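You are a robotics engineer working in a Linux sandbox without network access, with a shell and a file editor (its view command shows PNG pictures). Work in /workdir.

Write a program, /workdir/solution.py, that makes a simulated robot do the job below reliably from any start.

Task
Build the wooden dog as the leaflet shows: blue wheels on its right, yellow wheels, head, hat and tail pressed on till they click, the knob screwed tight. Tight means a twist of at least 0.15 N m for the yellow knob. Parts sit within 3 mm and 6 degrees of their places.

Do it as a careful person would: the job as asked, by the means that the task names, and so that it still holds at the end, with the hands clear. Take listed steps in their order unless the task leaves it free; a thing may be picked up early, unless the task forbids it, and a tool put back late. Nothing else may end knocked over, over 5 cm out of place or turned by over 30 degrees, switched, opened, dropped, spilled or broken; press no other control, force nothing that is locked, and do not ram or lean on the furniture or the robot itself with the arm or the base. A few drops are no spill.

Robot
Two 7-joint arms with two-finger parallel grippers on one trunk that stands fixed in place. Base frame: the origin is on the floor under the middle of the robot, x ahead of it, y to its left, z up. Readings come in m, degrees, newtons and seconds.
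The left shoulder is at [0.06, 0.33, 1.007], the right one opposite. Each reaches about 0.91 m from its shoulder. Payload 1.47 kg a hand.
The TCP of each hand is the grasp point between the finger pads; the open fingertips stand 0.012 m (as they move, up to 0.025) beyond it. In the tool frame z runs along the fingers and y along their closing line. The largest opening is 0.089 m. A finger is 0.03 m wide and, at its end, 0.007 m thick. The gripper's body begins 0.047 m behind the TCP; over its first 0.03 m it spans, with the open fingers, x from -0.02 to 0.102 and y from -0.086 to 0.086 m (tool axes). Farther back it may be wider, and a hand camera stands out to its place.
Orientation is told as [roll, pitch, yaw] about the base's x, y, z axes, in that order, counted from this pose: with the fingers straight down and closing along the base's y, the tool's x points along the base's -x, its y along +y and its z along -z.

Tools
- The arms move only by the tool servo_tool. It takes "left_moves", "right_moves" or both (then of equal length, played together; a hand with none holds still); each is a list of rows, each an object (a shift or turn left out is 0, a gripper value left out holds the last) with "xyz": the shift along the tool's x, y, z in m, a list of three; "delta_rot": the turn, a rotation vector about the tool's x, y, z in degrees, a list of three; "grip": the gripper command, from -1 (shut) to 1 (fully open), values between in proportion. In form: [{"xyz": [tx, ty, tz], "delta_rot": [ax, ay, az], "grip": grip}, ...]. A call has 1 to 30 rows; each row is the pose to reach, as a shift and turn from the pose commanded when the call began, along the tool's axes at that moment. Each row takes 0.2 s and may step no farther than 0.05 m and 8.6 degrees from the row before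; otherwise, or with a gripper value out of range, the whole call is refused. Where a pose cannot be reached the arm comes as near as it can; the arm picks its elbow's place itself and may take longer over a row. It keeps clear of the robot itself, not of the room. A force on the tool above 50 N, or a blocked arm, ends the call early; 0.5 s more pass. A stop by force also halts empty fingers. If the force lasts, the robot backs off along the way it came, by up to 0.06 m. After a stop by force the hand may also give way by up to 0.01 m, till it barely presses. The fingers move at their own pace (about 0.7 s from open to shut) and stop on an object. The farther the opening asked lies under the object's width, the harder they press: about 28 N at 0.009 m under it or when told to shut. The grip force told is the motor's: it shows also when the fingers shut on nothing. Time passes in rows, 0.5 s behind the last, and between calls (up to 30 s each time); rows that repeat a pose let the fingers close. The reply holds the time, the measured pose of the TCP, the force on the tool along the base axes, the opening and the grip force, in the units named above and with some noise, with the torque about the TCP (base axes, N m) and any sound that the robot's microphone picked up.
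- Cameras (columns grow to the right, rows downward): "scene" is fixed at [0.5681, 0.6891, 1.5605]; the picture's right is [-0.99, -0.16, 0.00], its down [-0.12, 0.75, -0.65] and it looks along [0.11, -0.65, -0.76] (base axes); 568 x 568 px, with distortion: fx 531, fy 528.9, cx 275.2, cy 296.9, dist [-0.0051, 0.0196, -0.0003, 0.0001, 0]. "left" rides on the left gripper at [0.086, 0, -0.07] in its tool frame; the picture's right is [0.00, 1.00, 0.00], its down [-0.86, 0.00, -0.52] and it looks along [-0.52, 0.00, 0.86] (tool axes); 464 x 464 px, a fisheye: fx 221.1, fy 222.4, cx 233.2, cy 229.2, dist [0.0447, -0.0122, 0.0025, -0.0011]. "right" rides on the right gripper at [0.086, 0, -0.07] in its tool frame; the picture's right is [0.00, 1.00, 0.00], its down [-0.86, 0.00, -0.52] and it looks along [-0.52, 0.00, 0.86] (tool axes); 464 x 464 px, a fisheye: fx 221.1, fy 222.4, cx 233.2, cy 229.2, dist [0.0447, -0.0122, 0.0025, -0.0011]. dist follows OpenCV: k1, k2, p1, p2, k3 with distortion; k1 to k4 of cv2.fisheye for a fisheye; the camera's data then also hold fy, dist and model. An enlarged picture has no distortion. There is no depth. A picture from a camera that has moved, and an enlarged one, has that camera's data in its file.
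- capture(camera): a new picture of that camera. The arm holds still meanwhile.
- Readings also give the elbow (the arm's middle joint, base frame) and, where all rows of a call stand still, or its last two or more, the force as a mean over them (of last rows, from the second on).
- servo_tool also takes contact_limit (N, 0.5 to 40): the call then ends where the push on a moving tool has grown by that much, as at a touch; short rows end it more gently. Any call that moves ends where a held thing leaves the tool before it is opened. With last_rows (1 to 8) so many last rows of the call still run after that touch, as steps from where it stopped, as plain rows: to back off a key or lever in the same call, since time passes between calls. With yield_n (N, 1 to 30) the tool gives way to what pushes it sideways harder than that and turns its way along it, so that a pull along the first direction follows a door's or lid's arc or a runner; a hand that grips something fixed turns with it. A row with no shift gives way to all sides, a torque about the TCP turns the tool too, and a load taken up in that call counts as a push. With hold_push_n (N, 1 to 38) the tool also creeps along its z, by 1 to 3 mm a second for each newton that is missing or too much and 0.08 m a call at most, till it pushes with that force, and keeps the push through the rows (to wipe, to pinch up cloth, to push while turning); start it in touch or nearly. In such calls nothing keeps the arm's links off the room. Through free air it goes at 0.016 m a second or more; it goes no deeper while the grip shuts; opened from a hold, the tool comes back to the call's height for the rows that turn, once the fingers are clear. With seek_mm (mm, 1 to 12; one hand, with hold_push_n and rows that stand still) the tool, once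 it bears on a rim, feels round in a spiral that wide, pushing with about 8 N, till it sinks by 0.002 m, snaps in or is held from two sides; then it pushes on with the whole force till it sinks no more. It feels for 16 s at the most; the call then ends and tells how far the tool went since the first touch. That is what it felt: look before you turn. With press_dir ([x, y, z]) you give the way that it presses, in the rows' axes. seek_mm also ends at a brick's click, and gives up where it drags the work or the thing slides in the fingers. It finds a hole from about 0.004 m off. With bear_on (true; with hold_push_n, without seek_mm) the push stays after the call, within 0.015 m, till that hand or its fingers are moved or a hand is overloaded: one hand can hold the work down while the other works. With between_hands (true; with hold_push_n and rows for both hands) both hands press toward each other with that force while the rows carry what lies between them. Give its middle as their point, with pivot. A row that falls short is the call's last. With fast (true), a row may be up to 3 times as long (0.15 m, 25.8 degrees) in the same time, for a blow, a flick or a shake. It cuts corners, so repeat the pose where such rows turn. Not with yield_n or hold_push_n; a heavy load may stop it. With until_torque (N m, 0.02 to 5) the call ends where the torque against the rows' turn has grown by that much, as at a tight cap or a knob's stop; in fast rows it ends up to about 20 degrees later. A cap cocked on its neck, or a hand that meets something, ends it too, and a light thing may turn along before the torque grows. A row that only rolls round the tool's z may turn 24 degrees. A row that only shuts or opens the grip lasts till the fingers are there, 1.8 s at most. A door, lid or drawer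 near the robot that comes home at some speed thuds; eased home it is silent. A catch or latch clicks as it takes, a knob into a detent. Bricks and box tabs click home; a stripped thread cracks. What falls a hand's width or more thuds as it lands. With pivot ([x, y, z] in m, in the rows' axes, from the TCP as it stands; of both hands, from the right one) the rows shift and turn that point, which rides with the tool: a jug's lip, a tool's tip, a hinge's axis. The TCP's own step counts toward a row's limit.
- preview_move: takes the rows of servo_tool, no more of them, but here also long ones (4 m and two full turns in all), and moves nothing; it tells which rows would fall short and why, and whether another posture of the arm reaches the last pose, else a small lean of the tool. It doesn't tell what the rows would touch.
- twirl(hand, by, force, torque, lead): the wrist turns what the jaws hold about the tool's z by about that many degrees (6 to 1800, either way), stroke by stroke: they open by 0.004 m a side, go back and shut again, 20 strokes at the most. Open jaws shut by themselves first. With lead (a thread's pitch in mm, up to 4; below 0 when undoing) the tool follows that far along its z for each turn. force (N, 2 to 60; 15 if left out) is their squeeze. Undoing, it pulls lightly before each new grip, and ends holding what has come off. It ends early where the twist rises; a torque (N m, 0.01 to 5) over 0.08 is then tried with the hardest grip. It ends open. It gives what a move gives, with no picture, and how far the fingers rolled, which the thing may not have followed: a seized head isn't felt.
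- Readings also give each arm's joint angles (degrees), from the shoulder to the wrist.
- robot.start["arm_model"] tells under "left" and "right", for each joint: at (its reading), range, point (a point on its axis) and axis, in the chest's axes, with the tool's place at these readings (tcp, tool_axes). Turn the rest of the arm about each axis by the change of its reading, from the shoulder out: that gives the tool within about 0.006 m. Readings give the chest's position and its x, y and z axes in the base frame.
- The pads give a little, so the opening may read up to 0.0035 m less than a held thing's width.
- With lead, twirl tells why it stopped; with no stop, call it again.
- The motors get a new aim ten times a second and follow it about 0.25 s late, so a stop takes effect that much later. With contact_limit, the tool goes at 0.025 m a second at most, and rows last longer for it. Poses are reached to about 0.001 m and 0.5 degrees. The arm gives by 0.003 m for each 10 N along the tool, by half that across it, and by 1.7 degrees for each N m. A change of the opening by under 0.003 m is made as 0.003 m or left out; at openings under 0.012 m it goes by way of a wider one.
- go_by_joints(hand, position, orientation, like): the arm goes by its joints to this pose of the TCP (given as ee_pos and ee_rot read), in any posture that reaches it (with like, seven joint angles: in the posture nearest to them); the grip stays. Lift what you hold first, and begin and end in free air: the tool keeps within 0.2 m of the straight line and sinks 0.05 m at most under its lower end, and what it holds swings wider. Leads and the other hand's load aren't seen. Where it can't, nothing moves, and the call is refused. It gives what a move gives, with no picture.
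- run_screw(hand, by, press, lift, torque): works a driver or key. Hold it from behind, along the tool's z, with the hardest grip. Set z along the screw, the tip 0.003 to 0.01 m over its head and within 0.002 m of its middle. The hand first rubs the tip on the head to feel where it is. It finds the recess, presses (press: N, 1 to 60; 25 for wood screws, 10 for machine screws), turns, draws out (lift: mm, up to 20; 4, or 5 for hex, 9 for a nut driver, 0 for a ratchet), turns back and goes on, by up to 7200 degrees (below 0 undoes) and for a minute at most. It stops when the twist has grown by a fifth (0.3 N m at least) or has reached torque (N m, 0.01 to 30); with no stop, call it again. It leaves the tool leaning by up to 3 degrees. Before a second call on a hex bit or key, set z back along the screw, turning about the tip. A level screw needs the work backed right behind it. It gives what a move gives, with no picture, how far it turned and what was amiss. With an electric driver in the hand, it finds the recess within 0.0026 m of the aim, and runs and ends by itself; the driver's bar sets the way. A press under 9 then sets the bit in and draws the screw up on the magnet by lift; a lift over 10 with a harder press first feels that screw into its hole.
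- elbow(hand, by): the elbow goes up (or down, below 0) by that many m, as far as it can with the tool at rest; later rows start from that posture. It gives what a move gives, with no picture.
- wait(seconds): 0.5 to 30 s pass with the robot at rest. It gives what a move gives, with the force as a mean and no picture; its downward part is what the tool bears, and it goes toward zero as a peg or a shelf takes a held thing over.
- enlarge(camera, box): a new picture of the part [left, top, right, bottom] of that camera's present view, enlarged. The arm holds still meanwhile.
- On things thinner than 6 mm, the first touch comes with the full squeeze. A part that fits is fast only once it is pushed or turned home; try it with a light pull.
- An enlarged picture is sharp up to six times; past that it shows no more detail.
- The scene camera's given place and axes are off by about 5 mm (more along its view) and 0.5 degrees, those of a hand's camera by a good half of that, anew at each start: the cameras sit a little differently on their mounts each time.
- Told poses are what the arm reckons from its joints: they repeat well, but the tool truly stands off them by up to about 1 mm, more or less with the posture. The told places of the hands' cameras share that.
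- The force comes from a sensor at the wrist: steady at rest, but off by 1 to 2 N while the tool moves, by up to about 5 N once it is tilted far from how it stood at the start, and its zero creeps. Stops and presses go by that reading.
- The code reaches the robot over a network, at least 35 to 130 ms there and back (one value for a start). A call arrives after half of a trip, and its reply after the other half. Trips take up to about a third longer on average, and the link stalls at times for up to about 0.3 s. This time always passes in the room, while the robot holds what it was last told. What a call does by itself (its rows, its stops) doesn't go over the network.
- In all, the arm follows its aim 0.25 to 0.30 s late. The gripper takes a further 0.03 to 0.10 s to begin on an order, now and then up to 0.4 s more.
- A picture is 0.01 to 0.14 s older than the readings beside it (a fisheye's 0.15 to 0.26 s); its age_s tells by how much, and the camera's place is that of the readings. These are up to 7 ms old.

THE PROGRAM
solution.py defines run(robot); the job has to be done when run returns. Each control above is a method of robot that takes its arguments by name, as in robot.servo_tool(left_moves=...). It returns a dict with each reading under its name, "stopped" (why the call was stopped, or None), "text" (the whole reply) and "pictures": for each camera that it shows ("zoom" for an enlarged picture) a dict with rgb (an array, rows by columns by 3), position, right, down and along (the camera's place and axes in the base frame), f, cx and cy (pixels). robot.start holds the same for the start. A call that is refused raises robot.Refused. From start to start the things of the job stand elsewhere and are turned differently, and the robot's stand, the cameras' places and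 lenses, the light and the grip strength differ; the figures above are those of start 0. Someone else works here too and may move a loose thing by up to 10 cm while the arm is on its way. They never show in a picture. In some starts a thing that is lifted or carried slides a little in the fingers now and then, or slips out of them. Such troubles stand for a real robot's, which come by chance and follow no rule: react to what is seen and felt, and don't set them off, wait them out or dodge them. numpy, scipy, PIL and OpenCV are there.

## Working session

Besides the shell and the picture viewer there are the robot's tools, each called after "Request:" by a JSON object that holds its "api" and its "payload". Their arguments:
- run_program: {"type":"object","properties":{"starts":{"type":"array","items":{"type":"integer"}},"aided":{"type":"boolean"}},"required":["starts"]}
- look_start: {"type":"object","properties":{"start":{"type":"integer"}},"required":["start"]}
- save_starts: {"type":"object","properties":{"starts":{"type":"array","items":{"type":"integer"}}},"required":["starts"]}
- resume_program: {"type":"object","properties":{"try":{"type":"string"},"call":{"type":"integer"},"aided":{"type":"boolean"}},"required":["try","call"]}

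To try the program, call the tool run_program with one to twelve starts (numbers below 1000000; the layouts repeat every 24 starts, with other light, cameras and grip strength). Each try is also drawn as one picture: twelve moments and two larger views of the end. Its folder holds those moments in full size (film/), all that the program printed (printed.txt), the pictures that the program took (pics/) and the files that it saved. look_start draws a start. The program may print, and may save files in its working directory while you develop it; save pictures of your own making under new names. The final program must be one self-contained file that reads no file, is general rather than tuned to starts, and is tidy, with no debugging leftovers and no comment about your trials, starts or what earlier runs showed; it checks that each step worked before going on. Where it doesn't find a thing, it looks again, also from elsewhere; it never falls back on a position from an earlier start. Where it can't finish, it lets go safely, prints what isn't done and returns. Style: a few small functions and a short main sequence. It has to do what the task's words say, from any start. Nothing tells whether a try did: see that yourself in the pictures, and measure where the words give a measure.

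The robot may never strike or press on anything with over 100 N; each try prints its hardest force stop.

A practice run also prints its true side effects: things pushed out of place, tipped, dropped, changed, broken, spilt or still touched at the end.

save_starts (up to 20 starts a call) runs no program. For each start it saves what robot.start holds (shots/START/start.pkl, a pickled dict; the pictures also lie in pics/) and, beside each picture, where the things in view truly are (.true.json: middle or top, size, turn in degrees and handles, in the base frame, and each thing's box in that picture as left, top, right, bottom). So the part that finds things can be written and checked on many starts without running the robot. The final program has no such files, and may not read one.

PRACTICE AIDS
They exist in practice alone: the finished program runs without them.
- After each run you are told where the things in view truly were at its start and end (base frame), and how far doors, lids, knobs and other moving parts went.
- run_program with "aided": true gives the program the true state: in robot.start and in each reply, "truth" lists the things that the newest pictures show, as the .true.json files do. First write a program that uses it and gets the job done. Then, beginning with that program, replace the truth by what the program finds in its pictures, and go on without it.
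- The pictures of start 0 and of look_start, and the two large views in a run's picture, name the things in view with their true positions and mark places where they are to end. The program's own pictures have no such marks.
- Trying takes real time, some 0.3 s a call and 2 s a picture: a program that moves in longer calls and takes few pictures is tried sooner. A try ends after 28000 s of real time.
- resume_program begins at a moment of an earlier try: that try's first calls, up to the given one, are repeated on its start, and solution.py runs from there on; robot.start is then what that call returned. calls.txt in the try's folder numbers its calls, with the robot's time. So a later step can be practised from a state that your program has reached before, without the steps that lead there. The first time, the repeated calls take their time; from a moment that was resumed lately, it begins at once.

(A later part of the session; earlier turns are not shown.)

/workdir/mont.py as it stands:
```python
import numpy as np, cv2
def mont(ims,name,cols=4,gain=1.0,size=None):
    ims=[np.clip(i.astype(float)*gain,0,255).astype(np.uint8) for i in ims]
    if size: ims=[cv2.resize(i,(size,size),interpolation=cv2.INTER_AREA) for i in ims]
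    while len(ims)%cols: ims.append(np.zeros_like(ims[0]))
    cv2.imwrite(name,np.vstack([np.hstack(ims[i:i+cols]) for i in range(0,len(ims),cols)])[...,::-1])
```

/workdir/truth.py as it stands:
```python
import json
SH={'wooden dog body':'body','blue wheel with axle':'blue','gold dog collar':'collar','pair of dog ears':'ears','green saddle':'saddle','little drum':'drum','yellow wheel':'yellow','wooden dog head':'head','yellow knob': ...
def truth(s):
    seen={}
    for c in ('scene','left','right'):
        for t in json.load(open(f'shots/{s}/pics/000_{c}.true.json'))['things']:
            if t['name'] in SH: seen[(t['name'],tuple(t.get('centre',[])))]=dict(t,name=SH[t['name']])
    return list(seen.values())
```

View /workdir/pics/m1.png

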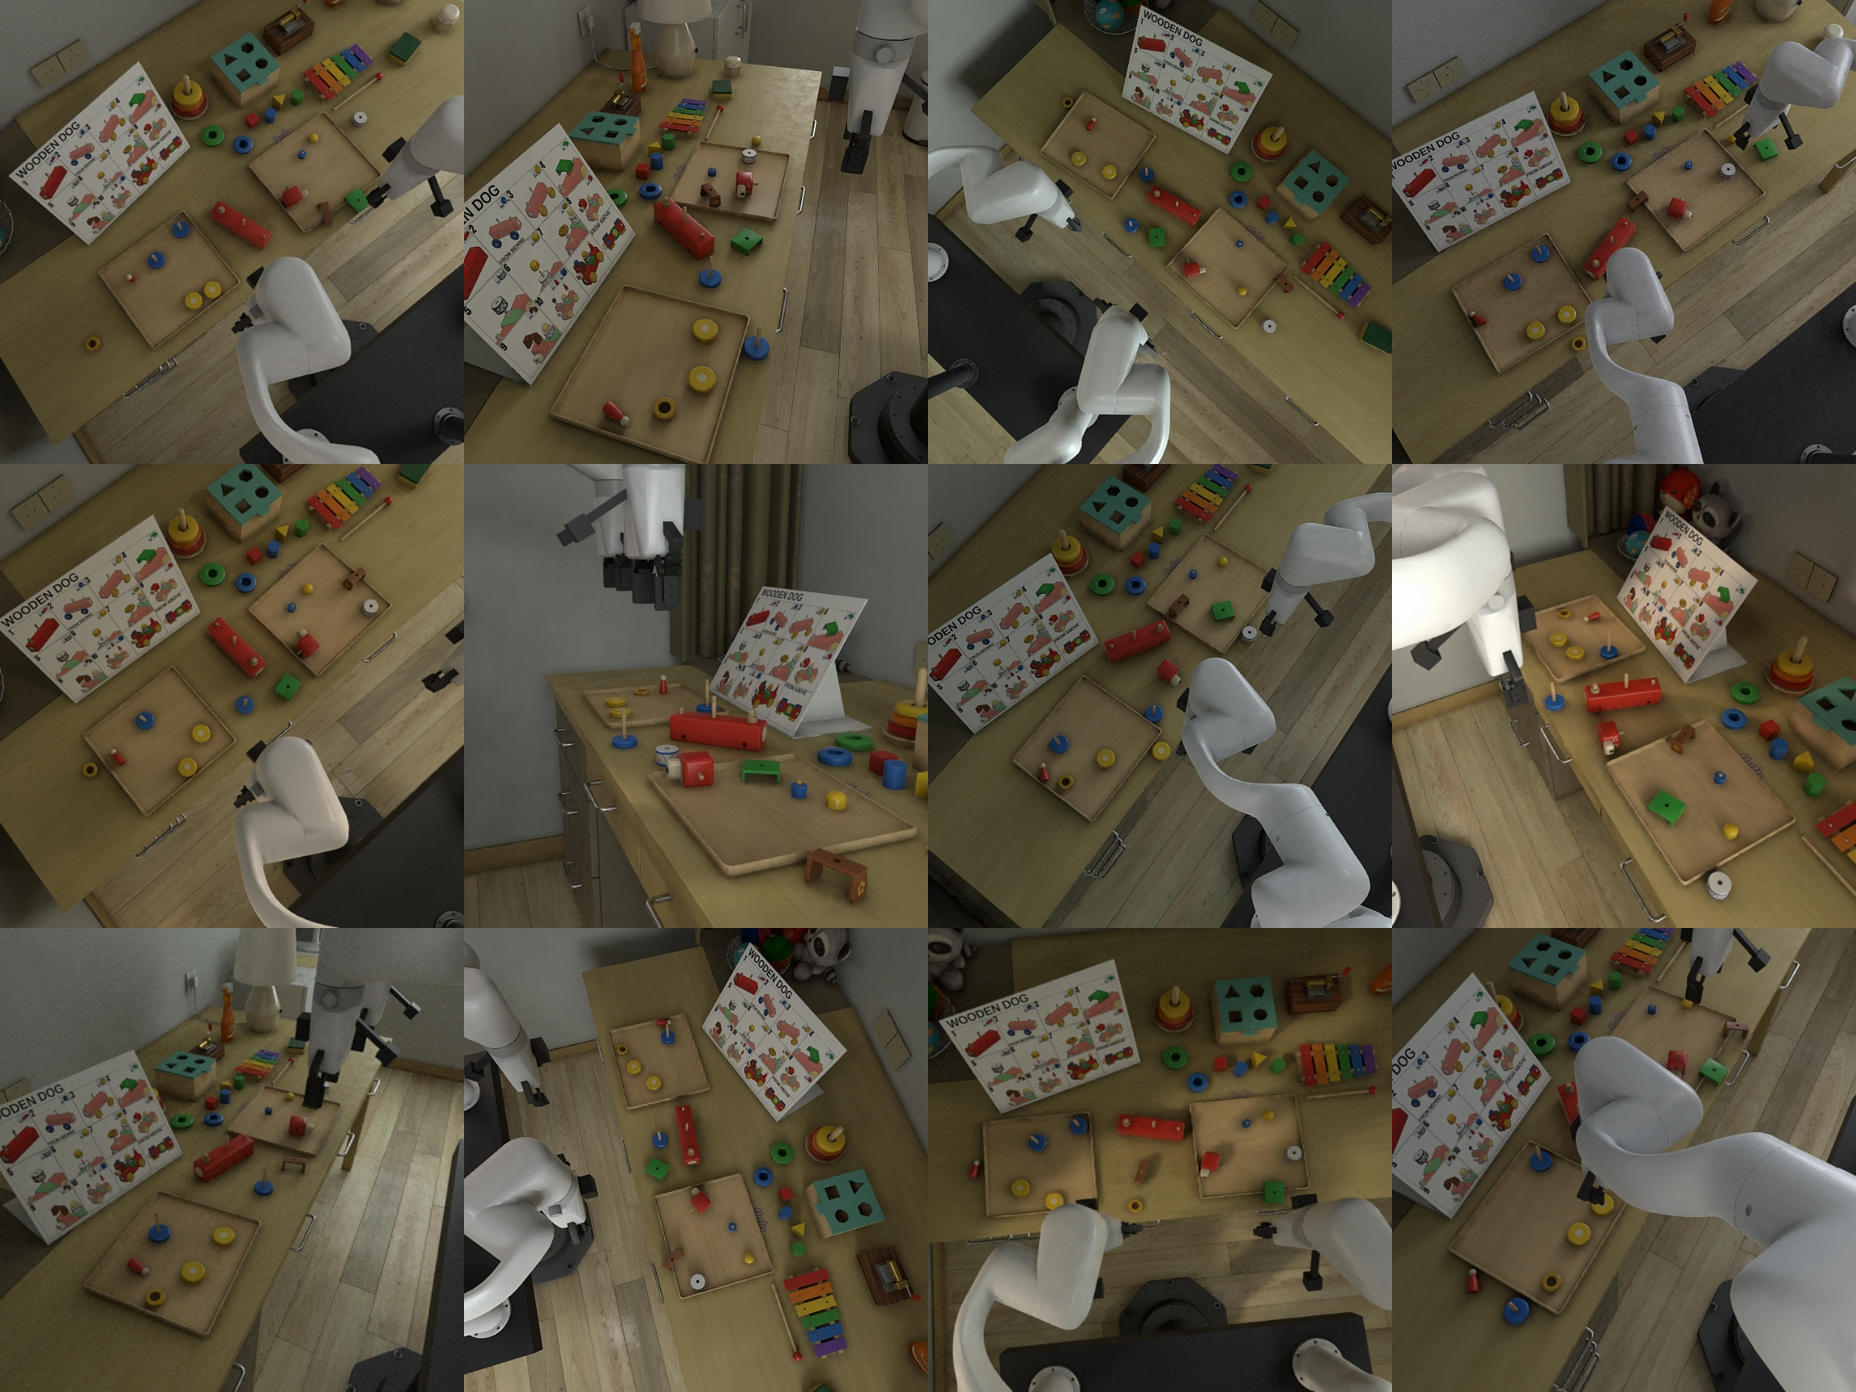

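```bash
cd /workdir; mkdir -p dev; cat > dev/kin.py <<'EOF'
import numpy as np
from scipy.spatial.transform import Rotation

def turn(axis, degrees):
    T = np.eye(4)
    T[:3, :3] = Rotation.from_rotvec(np.multiply(axis, degrees), degrees=True).as_matrix()
    return T
def shift(x=0.0, y=0.0, z=0.0):
    T = np.eye(4); T[:3, 3] = x, y, z
    return T
X, Y, Z = np.eye(3)
DOWN = np.diag([-1.0, 1.0, -1.0, 1.0])
def pose_of(pos, rpy):
    T = shift(*pos); T[:3, :3] = Rotation.from_euler('xyz', rpy, degrees=True).as_matrix()
    return T @ DOWN
def rpy_of(T):
    return Rotation.from_matrix((T @ DOWN)[:3, :3]).as_euler('xyz', degrees=True)
inv = np.linalg.inv

class Chain:
    def __init__(self, model, chest):
        self.at = np.radians(model['at'])
        self.range = np.radians(model['range'])
        self.points = np.array(model['point']) + chest
        self.axes = np.array(model['axis']); self.axes /= np.linalg.norm(self.axes, axis=1)[:, None]
        self.tool = shift(*(model['tcp'] + np.array(chest)))
        self.tool[:3, :3] = Rotation.from_matrix(np.array(model['tool_axes']).T).as_matrix()
    def forward(self, q):
        n = len(q)
        R, t = np.tile(np.eye(3), (n, 1, 1)), np.zeros((n, 3))
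        points, axes = [], []
        for j in range(7):
            points.append(R @ self.points[j] + t); axes.append(R @ self.axes[j])
            R = R @ Rotation.from_rotvec(np.outer(q[:, j] - self.at[j], self.axes[j])).as_matrix()
            t = points[-1] - R @ self.points[j]
        return R @ self.tool[:3, :3], R @ self.tool[:3, 3] + t, np.stack(points, 1), np.stack(axes, 1)
EOF
python3 - <<'EOF'
import sys; sys.path.insert(0,'/workdir/dev')
from kin import *
import pickle
np.set_printoptions(precision=4,suppress=True,linewidth=150)
d=pickle.load(open('/workdir/shots/0/start.pkl','rb'))
for h in ('left','right'):
    c=Chain(d['arm_model'][h],d['chest position'])
    R,t,P,A=c.forward(np.zeros((1,7)))
    print(R[0],t,P[0],A[0],sep='\n')
for s in range(24):
    d=pickle.load(open(f'/workdir/shots/{s}/start.pkl','rb')); print(s,d['left_joint angles'],d['right_joint angles'])
EOF
```

```text
[[-1.     -0.0001  0.    ]
 [ 0.0001 -1.      0.0001]
 [ 0.      0.0001  1.    ]]
[[-0.0409  0.33    1.8892]]
[[ 0.06    0.33    1.007 ]
 [ 0.06    0.33    1.007 ]
 [ 0.06    0.33    1.3   ]
 [ 0.1125  0.33    1.3   ]
 [ 0.035   0.33    1.6424]
 [ 0.035   0.33    1.6424]
 [-0.041   0.33    1.7394]]
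[[ 0.      0.     -1.    ]
 [ 0.0001  1.      0.    ]
 [ 0.     -0.     -1.    ]
 [ 0.0001  1.     -0.    ]
 [-0.      0.0001 -1.    ]
 [ 0.0001  1.     -0.    ]
 [-0.     -0.0001 -1.    ]]
[[-1.     -0.      0.0001]
 [ 0.     -1.     -0.0001]
 [ 0.0001 -0.0001  1.    ]]
[[-0.0409 -0.3302  1.8893]]
[[ 0.06   -0.33    1.007 ]
 [ 0.06   -0.33    1.007 ]
 [ 0.06   -0.33    1.3001]
 [ 0.1126 -0.33    1.3   ]
 [ 0.0351 -0.33    1.6425]
 [ 0.0351 -0.33    1.6425]
 [-0.0409 -0.3301  1.7395]]
[[ 0.      0.      1.    ]
 [ 0.      1.      0.    ]
 [ 0.0001  0.      1.    ]
 [-0.      1.      0.    ]
 [ 0.0001 -0.0001  1.    ]
 [ 0.      1.      0.0001]
 [ 0.0001 -0.0001  1.    ]]
0 [60.6, -19.6, -21.3, 118.0, -7.1, 80.4, -138.4] [80.4, -33.5, -46.0, 118.9, -23.4, 86.1, -138.6]
1 [24.3, 16.3, 15.9, 90.6, -4.6, 73.7, -139.2] [-52.5, -13.3, -10.4, 130.6, -2.7, 62.4, 118.6]
2 [39.8, -13.8, -13.9, 119.0, -3.4, 74.4, -152.7] [82.8, -23.4, -51.7, 125.1, -19.3, 71.0, -140.1]
3 [36.6, -8.8, 3.8, 109.1, 0.6, 79.7, -139.8] [-63.8, -37.0, 48.0, 120.1, 26.6, 87.0, 156.3]
4 [81.4, -25.4, -59.3, 126.1, -23.2, 69.2, -146.6] [85.0, -23.6, -49.8, 113.9, -17.9, 82.1, -139.8]
5 [42.3, -10.3, -14.4, 116.5, -2.6, 73.5, -151.1] [-40.2, -14.7, -3.1, 125.3, -0.9, 69.3, 137.0]
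6 [36.8, -23.5, -15.6, 122.1, -6.2, 80.7, -156.5] [55.9, -11.1, -26.3, 112.9, -5.0, 77.2, -148.8]
7 [41.3, -7.3, -11.6, 110.6, -1.6, 76.7, -149.9] [78.0, -35.7, -45.1, 123.0, -24.6, 84.4, -138.7]
8 [82.7, -14.4, -57.3, 122.9, -13.3, 65.5, -148.2] [86.9, -42.4, -61.5, 126.6, -37.1, 79.5, -139.0]
9 [28.9, 3.7, 7.2, 106.1, -0.4, 70.5, -144.0] [72.3, -46.3, -40.6, 127.0, -28.1, 91.3, -139.0]
10 [39.1, -15.6, -14.6, 124.2, -4.1, 71.0, -153.6] [113.7, -42.9, -88.0, 96.6, -43.0, 86.4, -150.2]
11 [5.9, 4.9, 22.7, 99.3, -1.9, 76.2, -151.0] [-70.6, -21.7, 59.1, 114.9, 19.0, 77.2, 162.4]
12 [31.7, -6.3, -2.7, 117.9, -0.3, 68.3, -150.8] [72.7, -44.1, -41.4, 126.8, -27.4, 89.2, -139.1]
13 [93.6, -26.5, -68.9, 118.4, -25.8, 73.4, -145.2] [83.4, -18.4, -51.8, 122.3, -15.3, 70.1, -141.5]
14 [41.0, -8.1, -11.9, 113.3, -1.7, 74.6, -150.3] [93.3, -30.2, -64.7, 120.4, -28.0, 75.5, -140.4]
15 [63.7, -22.3, -34.6, 117.1, -12.5, 81.6, -147.1] [-83.9, 35.2, 103.6, 110.7, -34.6, 80.7, -150.9]
16 [23.7, 2.9, 10.9, 114.3, -0.6, 62.9, -145.2] [74.4, -41.8, -43.2, 127.2, -27.2, 86.3, -138.7]
17 [103.6, -34.8, -74.8, 119.1, -34.8, 74.5, -137.6] [79.5, -32.7, -48.2, 126.1, -24.3, 78.2, -138.4]
18 [26.5, 7.0, 12.9, 93.7, -1.6, 79.4, -140.4] [71.0, -34.0, -61.1, 122.4, -30.1, 77.5, -158.1]
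19 [42.2, -15.0, -4.5, 115.6, -1.2, 79.3, -141.8] [80.1, -32.0, -46.2, 119.4, -22.6, 84.5, -139.0]
20 [40.4, -12.5, -13.5, 114.9, -3.1, 77.3, -152.2] [79.1, -35.2, -47.2, 125.7, -25.4, 80.8, -138.0]
21 [39.6, -14.0, -14.0, 121.2, -3.5, 72.3, -152.9] [82.4, -19.0, -64.2, 124.0, -18.8, 65.8, -152.5]
22 [13.4, 3.3, 10.0, 112.6, -0.6, 64.1, -156.3] [106.3, -35.6, -85.9, 106.3, -36.4, 79.1, -150.8]
23 [59.1, -36.7, -33.4, 125.8, -19.3, 86.3, -147.3] [13.1, 3.5, 15.9, 103.6, -1.0, 73.1, -150.7]
```

```bash
cd /workdir; cat >> dev/kin.py <<'EOF'
    def solve(self, targets):
        """Best joint angles (radians) and their cost for each pose; the cost is inf out of reach."""
        targets = np.asarray(targets)
        seeds = np.radians([[0, 20, 0, 90, 0, 60, 0], [-40, 40, 50, 90, -45, 60, 0], [40, 40, -50, 90, 45, 60, 0],
                            [0, 30, 0, 100, 0, -45, 0]])
        T = np.repeat(targets, len(seeds), 0)
        q = np.tile(seeds, (len(targets), 1))
        wrist = T[:, :3, 3] - 0.247 * T[:, :3, 2] - self.points[0]
        up = self.axes[0][2]
        q[:, 0] = up * (np.arctan2(wrist[:, 1], wrist[:, 0]) + q[:, 0])
        q[:, [2, 4]] *= up
        for step in range(25):
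            R, t, points, axes = self.forward(q)
            twist = Rotation.from_matrix(T[:, :3, :3] @ R.transpose(0, 2, 1))
            if step == 0:
                quat = twist.as_quat()
                q[:, 6] += 2 * np.arctan2((quat[:, :3] * axes[:, 6]).sum(1), quat[:, 3])
                continue
            miss = np.hstack([T[:, :3, 3] - t, 0.2 * twist.as_rotvec()])
            J = np.concatenate([np.cross(axes, t[:, None] - points), 0.2 * axes], 2)
            JJ = J.transpose(0, 2, 1) @ J
            dq = (J @ np.linalg.solve(JJ + 2e-4 * np.eye(6), miss[..., None]))[..., 0]
            q = q + dq / np.maximum(1, np.abs(dq).max(1, keepdims=True) / 0.5)
        q = (q + np.pi) % (2 * np.pi) - np.pi
        room = np.degrees(np.minimum(q - self.range[:, 0], self.range[:, 1] - q).min(1))
        nimble = np.sqrt(np.abs(np.linalg.eigvalsh(JJ)[:, 0]))
        cost = 3 / np.maximum(room, 1) + 0.02 / np.maximum(nimble, 1e-3) + 2 * (1.3 - points[:, 3, 2])
        cost[(np.linalg.norm(miss, axis=1) > 5e-4) | (room < 4)] = np.inf
        cost = cost.reshape(len(targets), -1)
        best = cost.argmin(1)
        return q.reshape(len(targets), -1, 7)[np.arange(len(targets)), best], cost.min(1)
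EOF
python3 - <<'EOF'
import sys,time; sys.path.insert(0,'/workdir/dev')
from kin import *
import pickle
np.set_printoptions(precision=2,suppress=True,linewidth=150)
d=pickle.load(open('/workdir/shots/0/start.pkl','rb'))
for h,s in (('left',1),('right',-1)):
    c=Chain(d['arm_model'][h],d['chest position'])
    L=[([x,y*s,z],r) for x,y,z in ((0.5,0.3,0.73),(0.75,0.3,0.73),(0.6,0,0.8)) for r in ([0,0,0],[0,0,90],[0,0,180],[0,45,180],[0,45,180-60*s],[0,70,180-90*s])]
    t=time.time();q,cost=c.solve([pose_of(*l) for l in L]); print(time.time()-t)
    for l,a,b in zip(L,q,cost): print(l,np.degrees(a).round(),round(b,2))
EOF
cat > dev/t1.py <<'EOF'
import pickle
def run(robot):
    st=robot.start
    C={h:Chain(st['arm_model'][h],st['chest position']) for h in ('left','right')}
    now=lambda h: pose_of(st[h+'_ee_pos'],st[h+'_ee_rot'])
    def jump(h,T):
        nonlocal st
        q,c=C[h].solve([T])
        t=st['clock']
        try: st=robot.go_by_joints(hand=h,position=list(T[:3,3]),orientation=list(rpy_of(T)),like=list(np.degrees(q[0])))
        except robot.Refused as e: print('refused',e); return
        D=inv(T)@now(h)
        print(h,np.degrees(q[0]).round(),c.round(2),st[h+'_joint angles'],(D[:3,3]*1000).round(1),Rotation.from_matrix(D[:3,:3]).as_rotvec(degrees=True).round(2),round(st['clock']-t,1),st['stopped'])
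    out=[]
    def snap(h,box,tag):
        nonlocal st
        z=robot.enlarge(camera=h,box=box)
        out.append(dict(tag=tag,cam=h,pic=z['pictures']['zoom'],st={k:v for k,v in st.items() if k!='pictures'},keys=list(z)))
    for h,s in (('left',1),('right',-1)):
        ctr=np.array([0.68,0.06*s,0.73])
        for yaw,tilt,d in ((180,0,.2),(120,0,.2),(60,0,.2),(240,0,.2),(300,0,.2),(180,25,.2),(180,25,0.1),(130,25,.15),(220,25,.15),(90,-20,.15)):
            T=shift(*ctr)@turn(Z,180+(yaw-180)*s)@turn(Y,tilt)@DOWN@shift(-0.04,0,-d)
            jump(h,T)
            st=robot.wait(seconds=0.5)
            print('   after wait',((inv(T)@now(h))[:3,3]*1000).round(1),st[h+'_wrist_force'])
            snap(h,[112,40,352,280],'cal')
        jump(h,pose_of([0.55,0.3*s,0.9],[0,0,180]))
        for g in (1,0.5,0,-0.5,-1):
            st=robot.servo_tool(**{h+'_moves':[dict(grip=g)]*3})
            print(g,st[h+'_opening'],st[h+'_grasp_force'],st['clock'],st[h+'_ee_pos'])
            snap(h,[102,190,362,450],'fingers')
        st=robot.servo_tool(**{h+'_moves':[dict(grip=1)]*3})
        jump(h,pose_of([0.45,0.45*s,1.0],[0,0,180+30*s]))
    pickle.dump(out,open('cal.pkl','wb'))
EOF
cat dev/kin.py dev/t1.py > solution.py
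```

```text
0.017785310745239258
([0.5, 0.3, 0.73], [0, 0, 0]) [ -49.   35.   49.  131.  -49.   35. -142.] 0.48
([0.5, 0.3, 0.73], [0, 0, 90]) [  4.  22.   0. 135.  -0.  24. -86.] 0.44
([0.5, 0.3, 0.73], [0, 0, 180]) [  4.  22.   0. 135.   0.  24.   4.] 0.44
([0.5, 0.3, 0.73], [0, 45, 180]) [  8.  39.  -0. 156.   6. -60.   2.] 0.59
([0.5, 0.3, 0.73], [0, 45, 120]) [  18.   28.  -29.  137.   96.   54. -152.] 0.47
([0.5, 0.3, 0.73], [0, 70, 90]) [ -38.   48.   16.  112.   52.   71. -155.] 0.63
([0.75, 0.3, 0.73], [0, 0, 0]) [ -19.   71.   43.   58.  -45.   66. -160.] 1.07
([0.75, 0.3, 0.73], [0, 0, 90]) [  2.  63.  -0.  60.   0.  57. -88.] 0.88
([0.75, 0.3, 0.73], [0, 0, 180]) [ 2. 63. -0. 60.  0. 58.  2.] 0.88
([0.75, 0.3, 0.73], [0, 45, 180]) [  8.  53.  -6. 106.  -2. -23.   8.] 0.7
([0.75, 0.3, 0.73], [0, 45, 120]) [   7.   58.  -21.   81.   83.   56. -121.] 0.67
([0.75, 0.3, 0.73], [0, 70, 90]) [ -20.  102.   40.   11.   24.   92. -113.] inf
([0.6, 0, 0.8], [0, 0, 0]) [  31.   42.   -0.   84.    0.   53. -149.] 0.62
([0.6, 0, 0.8], [0, 0, 90]) [ 31.  42.  -0.  84.   0.  53. -59.] 0.55
([0.6, 0, 0.8], [0, 0, 180]) [31. 42. -0. 84.  0. 53. 31.] 0.55
([0.6, 0, 0.8], [0, 45, 180]) [  14.   35.   24.  110. -101.   34.  118.] 0.54
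([0.6, 0, 0.8], [0, 45, 120]) [  50.   35.  -24.  110.  104.   31. -118.] 0.55
([0.6, 0, 0.8], [0, 70, 90]) [  27.   47.  -17.   99.   97.   75. -142.] 0.56
0.013326644897460938
([0.5, -0.3, 0.73], [0, 0, 0]) [ -49.   35.   49.  131.  -49.   35. -142.] 0.48
([0.5, -0.3, 0.73], [0, 0, 90]) [  4.  22.   0. 135.   0.  24.  94.] 0.44
([0.5, -0.3, 0.73], [0, 0, 180]) [  4.  22.   0. 135.   0.  24.   4.] 0.44
([0.5, -0.3, 0.73], [0, 45, 180]) [  8.  39.  -0. 156.   6. -60.   2.] 0.59
([0.5, -0.3, 0.73], [0, 45, 240]) [  18.   28.  -29.  137.   96.   54. -152.] 0.47
([0.5, -0.3, 0.73], [0, 70, 270]) [ -38.   48.   16.  112.   52.   71. -155.] 0.63
([0.75, -0.3, 0.73], [0, 0, 0]) [ -19.   71.   43.   58.  -45.   66. -160.] 1.07
([0.75, -0.3, 0.73], [0, 0, 90]) [ 2. 63.  0. 60. -0. 57. 92.] 0.88
([0.75, -0.3, 0.73], [0, 0, 180]) [ 2. 62.  0. 60. -0. 57.  2.] 0.88
([0.75, -0.3, 0.73], [0, 45, 180]) [  8.  53.  -6. 106.  -2. -24.   8.] 0.7
([0.75, -0.3, 0.73], [0, 45, 240]) [   7.   58.  -21.   81.   83.   56. -121.] 0.67
([0.75, -0.3, 0.73], [0, 70, 270]) [ -20.  102.   40.   11.   24.   92. -113.] inf
([0.6, 0, 0.8], [0, 0, 0]) [  31.   42.    0.   84.   -0.   53. -149.] 0.62
([0.6, 0, 0.8], [0, 0, 90]) [ 31.  42.   0.  84.  -0.  53. 121.] 0.56
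([0.6, 0, 0.8], [0, 0, 180]) [31. 42.  0. 84. -0. 53. 31.] 0.54
([0.6, 0, 0.8], [0, 45, 180]) [  14.   35.   24.  110. -101.   34.  118.] 0.54
([0.6, 0, 0.8], [0, 45, 240]) [  50.   35.  -24.  111.  104.   31. -118.] 0.55
([0.6, 0, 0.8], [0, 70, 270]) [  27.   47.  -17.   99.   97.   75. -142.] 0.56
```

Request:
{"api": "run_program", "payload": {"starts": [0]}}

```text
start 0: the program ran to its end; ended at 98 s after 86 calls; force stops 0; side effects: none; picture: runs/006_start0/film.png
truly, at the start (base frame, m): wooden dog body middle [0.699, -0.006, 0.751], turned -6.0 degrees; blue wheel with axle middle [0.673, 0.153, 0.747], turned 115.0 degrees; blue wheel with axle middle [0.716, 0.307, 0.747], turned 121.0 degrees; gold dog collar middle [0.641, 0.399, 0.715], turned 51.0 degrees; pair of dog ears middle [0.685, -0.219, 0.727], turned 54.0 degrees; green saddle middle [0.567, -0.111, 0.718], turned 179.0 degrees; little drum middle [0.615, -0.467, 0.718], turned -91.0 degrees; yellow wheel middle [0.545, 0.204, 0.717], turned 44.0 degrees; yellow wheel middle [0.588, 0.312, 0.717], turned 16.0 degrees; wooden dog head middle [0.588, -0.248, 0.733], turned 17.0 degrees; yellow knob middle [0.69, -0.373, 0.721], turned 164.0 degrees; wooden dog tail middle [0.707, 0.404, 0.719], turned -6.0 degrees; little blue hat middle [0.726, -0.329, 0.723], turned 92.0 degrees; tray of dog parts middle [0.644, -0.279, 0.712], turned -89.0 degrees
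truly, at the end (base frame, m): wooden dog body middle [0.699, -0.006, 0.751], turned -6.0 degrees; blue wheel with axle middle [0.673, 0.153, 0.747], turned 115.0 degrees; blue wheel with axle middle [0.716, 0.307, 0.747], turned 121.0 degrees; gold dog collar middle [0.641, 0.399, 0.715], turned 51.0 degrees; pair of dog ears middle [0.685, -0.219, 0.727], turned 54.0 degrees; green saddle middle [0.567, -0.111, 0.718], turned 179.0 degrees; little drum middle [0.615, -0.467, 0.718], turned -91.0 degrees; yellow wheel middle [0.545, 0.204, 0.717], turned 44.0 degrees; yellow wheel middle [0.588, 0.312, 0.717], turned 16.0 degrees; wooden dog head middle [0.588, -0.248, 0.733], turned 17.0 degrees; yellow knob middle [0.69, -0.373, 0.721], turned 164.0 degrees; wooden dog tail middle [0.707, 0.404, 0.719], turned -6.0 degrees; little blue hat middle [0.726, -0.329, 0.723], turned 92.0 degrees; tray of dog parts middle [0.644, -0.279, 0.712], turned -89.0 degrees; tray of wheels middle [0.645, 0.276, 0.712], turned -96.0 degrees
truly, parts that move: left birch drawer slides from 0 (shut) to 304 (open) mm: 0 at the start, 0 to 0 on the way, 0 at the end; top grey drawer slides from 0 (shut) to 296 (open) mm: 0 at the start, 0 to 0 on the way, 0 at the end; middle birch drawer slides from 0 (shut) to 304 (open) mm: 0 at the start, 0 to 0 on the way, 0 at the end
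888 0.0 39.8 [0.5496, 0.2999, 0.9004]
0.5 0.0667 0.2 41.3 [0.5496, 0.2999, 0.9004]
0 0.0439 0.0 42.8 [0.5496, 0.2998, 0.9004]
-0.5 0.0221 0.1 44.3 [0.5496, 0.2998, 0.9004]
-1 0.0 22.4 45.9 [0.5496, 0.2999, 0.9004]
left [-17. -13.   0. 125.   0.  68.  13.] [0.24] [-17.1, -12.9, -0.1, 125.1, 0.0, 67.9, 13.1] [-0.1 -0.3 -0.2] [ 0.   0.  -0.2] 1.4 None
right [25. 36.  0. 73. -0. 71. 25.] [0.55] [25.2, 36.0, -0.4, 72.8, 0.3, 71.3, 24.9] [0.1 0.2 0.6] [0.  0.  0.1] 4.0 None
   after wait [0.  0.  0.1] [-0.5, -0.2, 0.0]
right [ 21.  37.   0.  71.  -0.  72. -39.] [0.57] [20.8, 37.2, 1.0, 70.7, -0.6, 72.1, -38.2] [ 0.3  0.1 -0.6] [0.  0.  0.1] 2.2 None
   after wait [ 0.4  0.  -0.7] [-0.3, -0.1, 0.1]
right [  20.   49.    0.   51.   -0.   80. -100.] [0.88] [18.9, 49.0, 2.5, 50.9, -1.8, 80.1, -99.3] [-0.3  0.   0.1] [ 0.1  0.1 -0.2] 2.0 None
   after wait [-0.2  0.  -0. ] [-0.4, -0.1, 0.0]
right [27. 46.  0. 57. -0. 78. 87.] [0.76] [28.2, 45.4, -2.4, 57.1, 1.7, 77.5, 86.2] [-0.2  0.2 -0. ] [0. 0. 0.] 4.6 None
   after wait [-0.2  0.2  0.2] [0.1, -0.2, 0.1]
refused it found no way there; nothing moved
   after wait [20.1 34.9  0.2] [0.1, -0.2, 0.0]
right [-20.  20.  54. 120. -52.  36.  69.] [0.38] [-19.8, 19.9, 53.6, 120.0, -52.2, 36.0, 69.4] [-0.8  0.4  0. ] [-0.04  0.    0.09] 2.1 None
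   after wait [0.1 0.3 0.5] [0.0, -0.2, 0.1]
right [ -7.  35.  38. 111. -68.  32.  78.] [0.5] [-8.4, 35.9, 39.6, 111.3, -68.5, 32.9, 78.4] [-0.1  0.  -0.1] [ 0.04 -0.1  -0.09] 1.2 None
   after wait [-0.1  0.  -0.1] [0.0, -0.3, 0.3]
right [ 58.  29. -45. 115.  61.  37. -78.] [0.42] [55.4, 27.3, -41.6, 115.0, 58.9, 35.1, -76.9] [0.  0.3 0.1] [-0.12 -0.2  -0.18] 4.0 None
   after wait [-0.1  0.2  0.2] [-0.3, -0.2, 0.0]
right [ 46.  37. -10.  89. -24.  52.  93.] [0.48] [46.5, 36.7, -10.1, 89.5, -23.7, 51.5, 92.9] [ 0.4 -0.1 -0.3] [ 0.04 -0.1  -0.09] 4.3 None
   after wait [ 0.2  0.  -0.3] [0.0, -0.3, 0.0]
refused it found no way there; nothing moved
   after wait [ 59.3 -76.3  15.9] [0.1, -0.2, -0.1]
right [  4.   8.   0. 118.   0.  53.   4.] [0.28] [7.8, 8.1, -4.4, 118.7, 0.6, 53.1, 3.0] [-0.3  0.3  0.3] [-0.1  0.1 -0.1] 2.7 None
1 0.0888 0.0 88.7 [0.5499, -0.2999, 0.8995]
0.5 0.0667 0.0 90.2 [0.5499, -0.2999, 0.8995]
0 0.0449 0.1 91.7 [0.5499, -0.2999, 0.8995]
-0.5 0.0221 0.0 93.6 [0.5499, -0.2999, 0.8995]
-1 0.0 22.6 95.3 [0.5499, -0.2999, 0.8995]
right [-17. -13.   0. 125.   0.  68.  13.] [0.24] [-16.3, -13.3, -0.9, 125.5, 0.0, 67.4, 12.6] [-0.3  0.7  0.1] [ 0.3  0.3 -0.2] 1.2 None
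```

```bash
cd /workdir; cat runs/006*/printed.txt
```

```text
left [25. 36. -0. 73.  0. 71. 25.] [0.55] [25.1, 35.9, -0.2, 72.9, 0.2, 71.2, 24.7] [ 0.1 -0.2 -0.2] [-0.1 -0.   0.2] 4.0 None
   after wait [0.4 0.  0.3] [-0.1, 0.0, -0.1]
left [ 21.  37.  -0.  71.   0.  72. -39.] [0.57] [20.5, 37.0, 1.3, 71.1, -0.8, 71.9, -38.1] [-0.4  0.4 -0.1] [ 0.   0.  -0.1] 2.1 None
   after wait [-0.1 -0.4 -0. ] [0.0, 0.1, -0.1]
left [  20.   49.   -0.   51.    0.   80. -100.] [0.88] [19.1, 48.8, 2.1, 51.4, -1.6, 79.9, -99.2] [0.1 0.4 0.2] [-0.1  0.1  0. ] 2.1 None
   after wait [ 0.2  0.5 -0. ] [0.0, 0.1, 0.0]
left [27. 46. -0. 57.  0. 78. 87.] [0.76] [28.5, 45.4, -2.9, 57.1, 2.1, 77.5, 86.0] [ 0.1 -0.5 -0.6] [ 0.   0.  -0.1] 4.5 None
   after wait [ 0.1 -0.4 -0.5] [0.0, 0.1, -0.1]
refused it found no way there; nothing moved
   after wait [ 20.4 -34.7  -0.5] [-0.1, 0.0, 0.0]
left [-20.  20.  54. 120. -52.  36.  69.] [0.38] [-19.5, 20.0, 53.4, 119.8, -52.1, 36.2, 69.0] [-0.3  0.3 -0.2] [0.02 0.   0.18] 2.1 None
   after wait [0.1 0.2 0.1] [1.0, -0.4, -0.8]
left [ -7.  36.  38. 111. -68.  32.  78.] [0.5] [-8.3, 36.0, 39.5, 111.1, -68.1, 33.0, 78.3] [-0.  -0.2  0.6] [-0.07 -0.3  -0.27] 1.3 None
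   after wait [ 0.5 -0.4  0.1] [0.9, -0.3, -0.7]
left [ 58.  29. -45. 115.  61.  37. -78.] [0.42] [55.4, 27.2, -41.6, 115.0, 59.0, 35.1, -76.7] [ 0.3 -0.1 -0.5] [ 0.04 -0.   -0.09] 4.1 None
   after wait [ 0.4  0.  -0.1] [0.2, 0.2, -1.1]
left [ 46.  37. -10.  89. -24.  52.  93.] [0.48] [46.7, 36.7, -10.3, 89.4, -23.4, 51.6, 92.8] [-0.1  0.1  0. ] [-0.04 -0.2   0.09] 4.2 None
   after wait [-0.2 -0.1  0.1] [0.6, -0.9, -0.5]
refused it found no way there; nothing moved
   after wait [59.6 76.4 16.3] [0.7, -0.6, -0.5]
left [  3.   8.   0. 118.   0.  53.   4.] [0.28] [8.0, 8.1, -4.7, 118.7, 1.0, 53.1, 2.8] [-0.7 -0.1 -0.4] [-0.1  0.2  0. ] 2.7 None
1 0.0888 0.0 39.8 [0.5496, 0.2999, 0.9004]
0.5 0.0667 0.2 41.3 [0.5496, 0.2999, 0.9004]
0 0.0439 0.0 42.8 [0.5496, 0.2998, 0.9004]
-0.5 0.0221 0.1 44.3 [0.5496, 0.2998, 0.9004]
-1 0.0 22.4 45.9 [0.5496, 0.2999, 0.9004]
left [-17. -13.   0. 125.   0.  68.  13.] [0.24] [-17.1, -12.9, -0.1, 125.1, 0.0, 67.9, 13.1] [-0.1 -0.3 -0.2] [ 0.   0.  -0.2] 1.4 None
right [25. 36.  0. 73. -0. 71. 25.] [0.55] [25.2, 36.0, -0.4, 72.8, 0.3, 71.3, 24.9] [0.1 0.2 0.6] [0.  0.  0.1] 4.0 None
   after wait [0.  0.  0.1] [-0.5, -0.2, 0.0]
right [ 21.  37.   0.  71.  -0.  72. -39.] [0.57] [20.8, 37.2, 1.0, 70.7, -0.6, 72.1, -38.2] [ 0.3  0.1 -0.6] [0.  0.  0.1] 2.2 None
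   after wait [ 0.4  0.  -0.7] [-0.3, -0.1, 0.1]
right [  20.   49.    0.   51.   -0.   80. -100.] [0.88] [18.9, 49.0, 2.5, 50.9, -1.8, 80.1, -99.3] [-0.3  0.   0.1] [ 0.1  0.1 -0.2] 2.0 None
   after wait [-0.2  0.  -0. ] [-0.4, -0.1, 0.0]
right [27. 46.  0. 57. -0. 78. 87.] [0.76] [28.2, 45.4, -2.4, 57.1, 1.7, 77.5, 86.2] [-0.2  0.2 -0. ] [0. 0. 0.] 4.6 None
   after wait [-0.2  0.2  0.2] [0.1, -0.2, 0.1]
refused it found no way there; nothing moved
   after wait [20.1 34.9  0.2] [0.1, -0.2, 0.0]
right [-20.  20.  54. 120. -52.  36.  69.] [0.38] [-19.8, 19.9, 53.6, 120.0, -52.2, 36.0, 69.4] [-0.8  0.4  0. ] [-0.04  0.    0.09] 2.1 None
   after wait [0.1 0.3 0.5] [0.0, -0.2, 0.1]
right [ -7.  35.  38. 111. -68.  32.  78.] [0.5] [-8.4, 35.9, 39.6, 111.3, -68.5, 32.9, 78.4] [-0.1  0.  -0.1] [ 0.04 -0.1  -0.09] 1.2 None
   after wait [-0.1  0.  -0.1] [0.0, -0.3, 0.3]
right [ 58.  29. -45. 115.  61.  37. -78.] [0.42] [55.4, 27.3, -41.6, 115.0, 58.9, 35.1, -76.9] [0.  0.3 0.1] [-0.12 -0.2  -0.18] 4.0 None
   after wait [-0.1  0.2  0.2] [-0.3, -0.2, 0.0]
right [ 46.  37. -10.  89. -24.  52.  93.] [0.48] [46.5, 36.7, -10.1, 89.5, -23.7, 51.5, 92.9] [ 0.4 -0.1 -0.3] [ 0.04 -0.1  -0.09] 4.3 None
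   after wait [ 0.2  0.  -0.3] [0.0, -0.3, 0.0]
refused it found no way there; nothing moved
   after wait [ 59.3 -76.3  15.9] [0.1, -0.2, -0.1]
right [  4.   8.   0. 118.   0.  53.   4.] [0.28] [7.8, 8.1, -4.4, 118.7, 0.6, 53.1, 3.0] [-0.3  0.3  0.3] [-0.1  0.1 -0.1] 2.7 None
1 0.0888 0.0 88.7 [0.5499, -0.2999, 0.8995]
0.5 0.0667 0.0 90.2 [0.5499, -0.2999, 0.8995]
0 0.0449 0.1 91.7 [0.5499, -0.2999, 0.8995]
-0.5 0.0221 0.0 93.6 [0.5499, -0.2999, 0.8995]
-1 0.0 22.6 95.3 [0.5499, -0.2999, 0.8995]
right [-17. -13.   0. 125.   0.  68.  13.] [0.24] [-16.3, -13.3, -0.9, 125.5, 0.0, 67.4, 12.6] [-0.3  0.7  0.1] [ 0.3  0.3 -0.2] 1.2 None
```

```bash
cd /workdir; python3 -c "
import pickle
from mont import *
v=pickle.load(open('runs/006_start0/cal.pkl','rb'))
print(v[0]['keys']); print({k:x for k,x in v[10]['pic'].items() if k!='rgb'})
mont([v[i]['pic']['rgb'] for i in (0,2,5,10,12,14)],'pics/a.png',gain=1.8,cols=3)
"
```

```text
['stopped', 'text', '1.32 times; it has an f, cx and cy of its own', 'pictures']
{'position': array([0.6361, 0.2995, 0.9699]), 'right': array([ 0.0015, -1.    ,  0.0011]), 'down': array([-8.565e-01, -7.000e-04,  5.162e-01]), 'along': array([-0.5162, -0.0017, -0.8565]), 'f': 225.6, 'cx': 234.9, 'cy': 57.6, 'age_s': 0.233}
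```

View /workdir/pics/a.png

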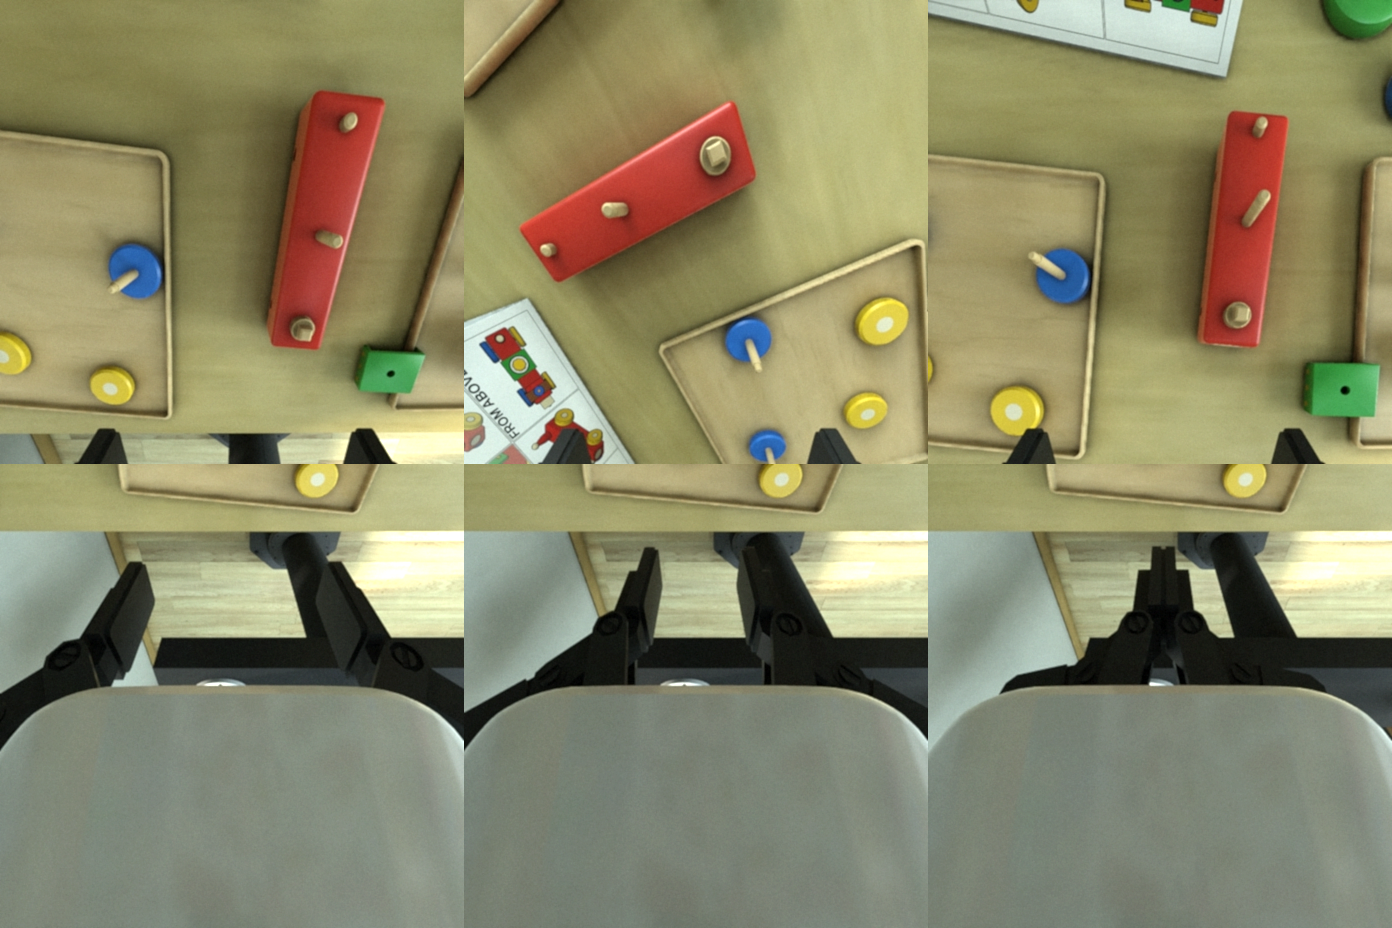

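```bash
cd /workdir; cat > dev/col.py <<'EOF'
import sys; sys.path.insert(0,'/workdir')
import pickle,numpy as np,cv2,collections
from truth import *
from mont import *
def proj(c,P):
    d=np.array(P)-c['position']; v=np.array([d@c['right'],d@c['down'],d@c['along']])
    r=np.hypot(v[0],v[1]); t=np.arctan2(r,v[2]); k=c['dist']
    td=t*(1+k[0]*t**2+k[1]*t**4+k[2]*t**6+k[3]*t**8)
    return np.array([c['cx']+c['f']*td*v[0]/r,c['cy']+c['fy']*td*v[1]/r])
ims=[]
for s in range(24):
    d=pickle.load(open(f'shots/{s}/start.pkl','rb'))
    for h in ('left','right'):
        im=d['pictures'][h]['rgb']
        if s%2==0 and h=='left' or s%2 and h=='right': ims.append(im[130:362,60:404])
        if s<12: print(s,h,np.median(im[400:440,180:280].reshape(-1,3),0),end=' | ')
    if s<12: print()
mont(ims,'pics/a.png',cols=5)
EOF
python3 dev/col.py
```

```text
0 left [121. 128. 123.] | 0 right [150. 145. 133.] | 
1 left [104. 103. 101.] | 1 right [129. 131. 136.] | 
2 left [129. 122. 113.] | 2 right [147. 148. 144.] | 
3 left [134. 132. 127.] | 3 right [140. 148. 144.] | 
4 left [122. 118. 109.] | 4 right [109. 103.  95.] | 
5 left [101.  99.  93.] | 5 right [98. 94. 86.] | 
6 left [114. 112. 108.] | 6 right [119. 117. 111.] | 
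7 left [113. 109.  99.] | 7 right [101. 100.  94.] | 
8 left [121. 120. 110.] | 8 right [130. 133. 127.] | 
9 left [110. 109. 100.] | 9 right [96. 95. 89.] | 
10 left [100.  99.  96.] | 10 right [130. 131. 131.] | 
11 left [103. 100.  92.] | 11 right [102.  95.  84.] | 
```

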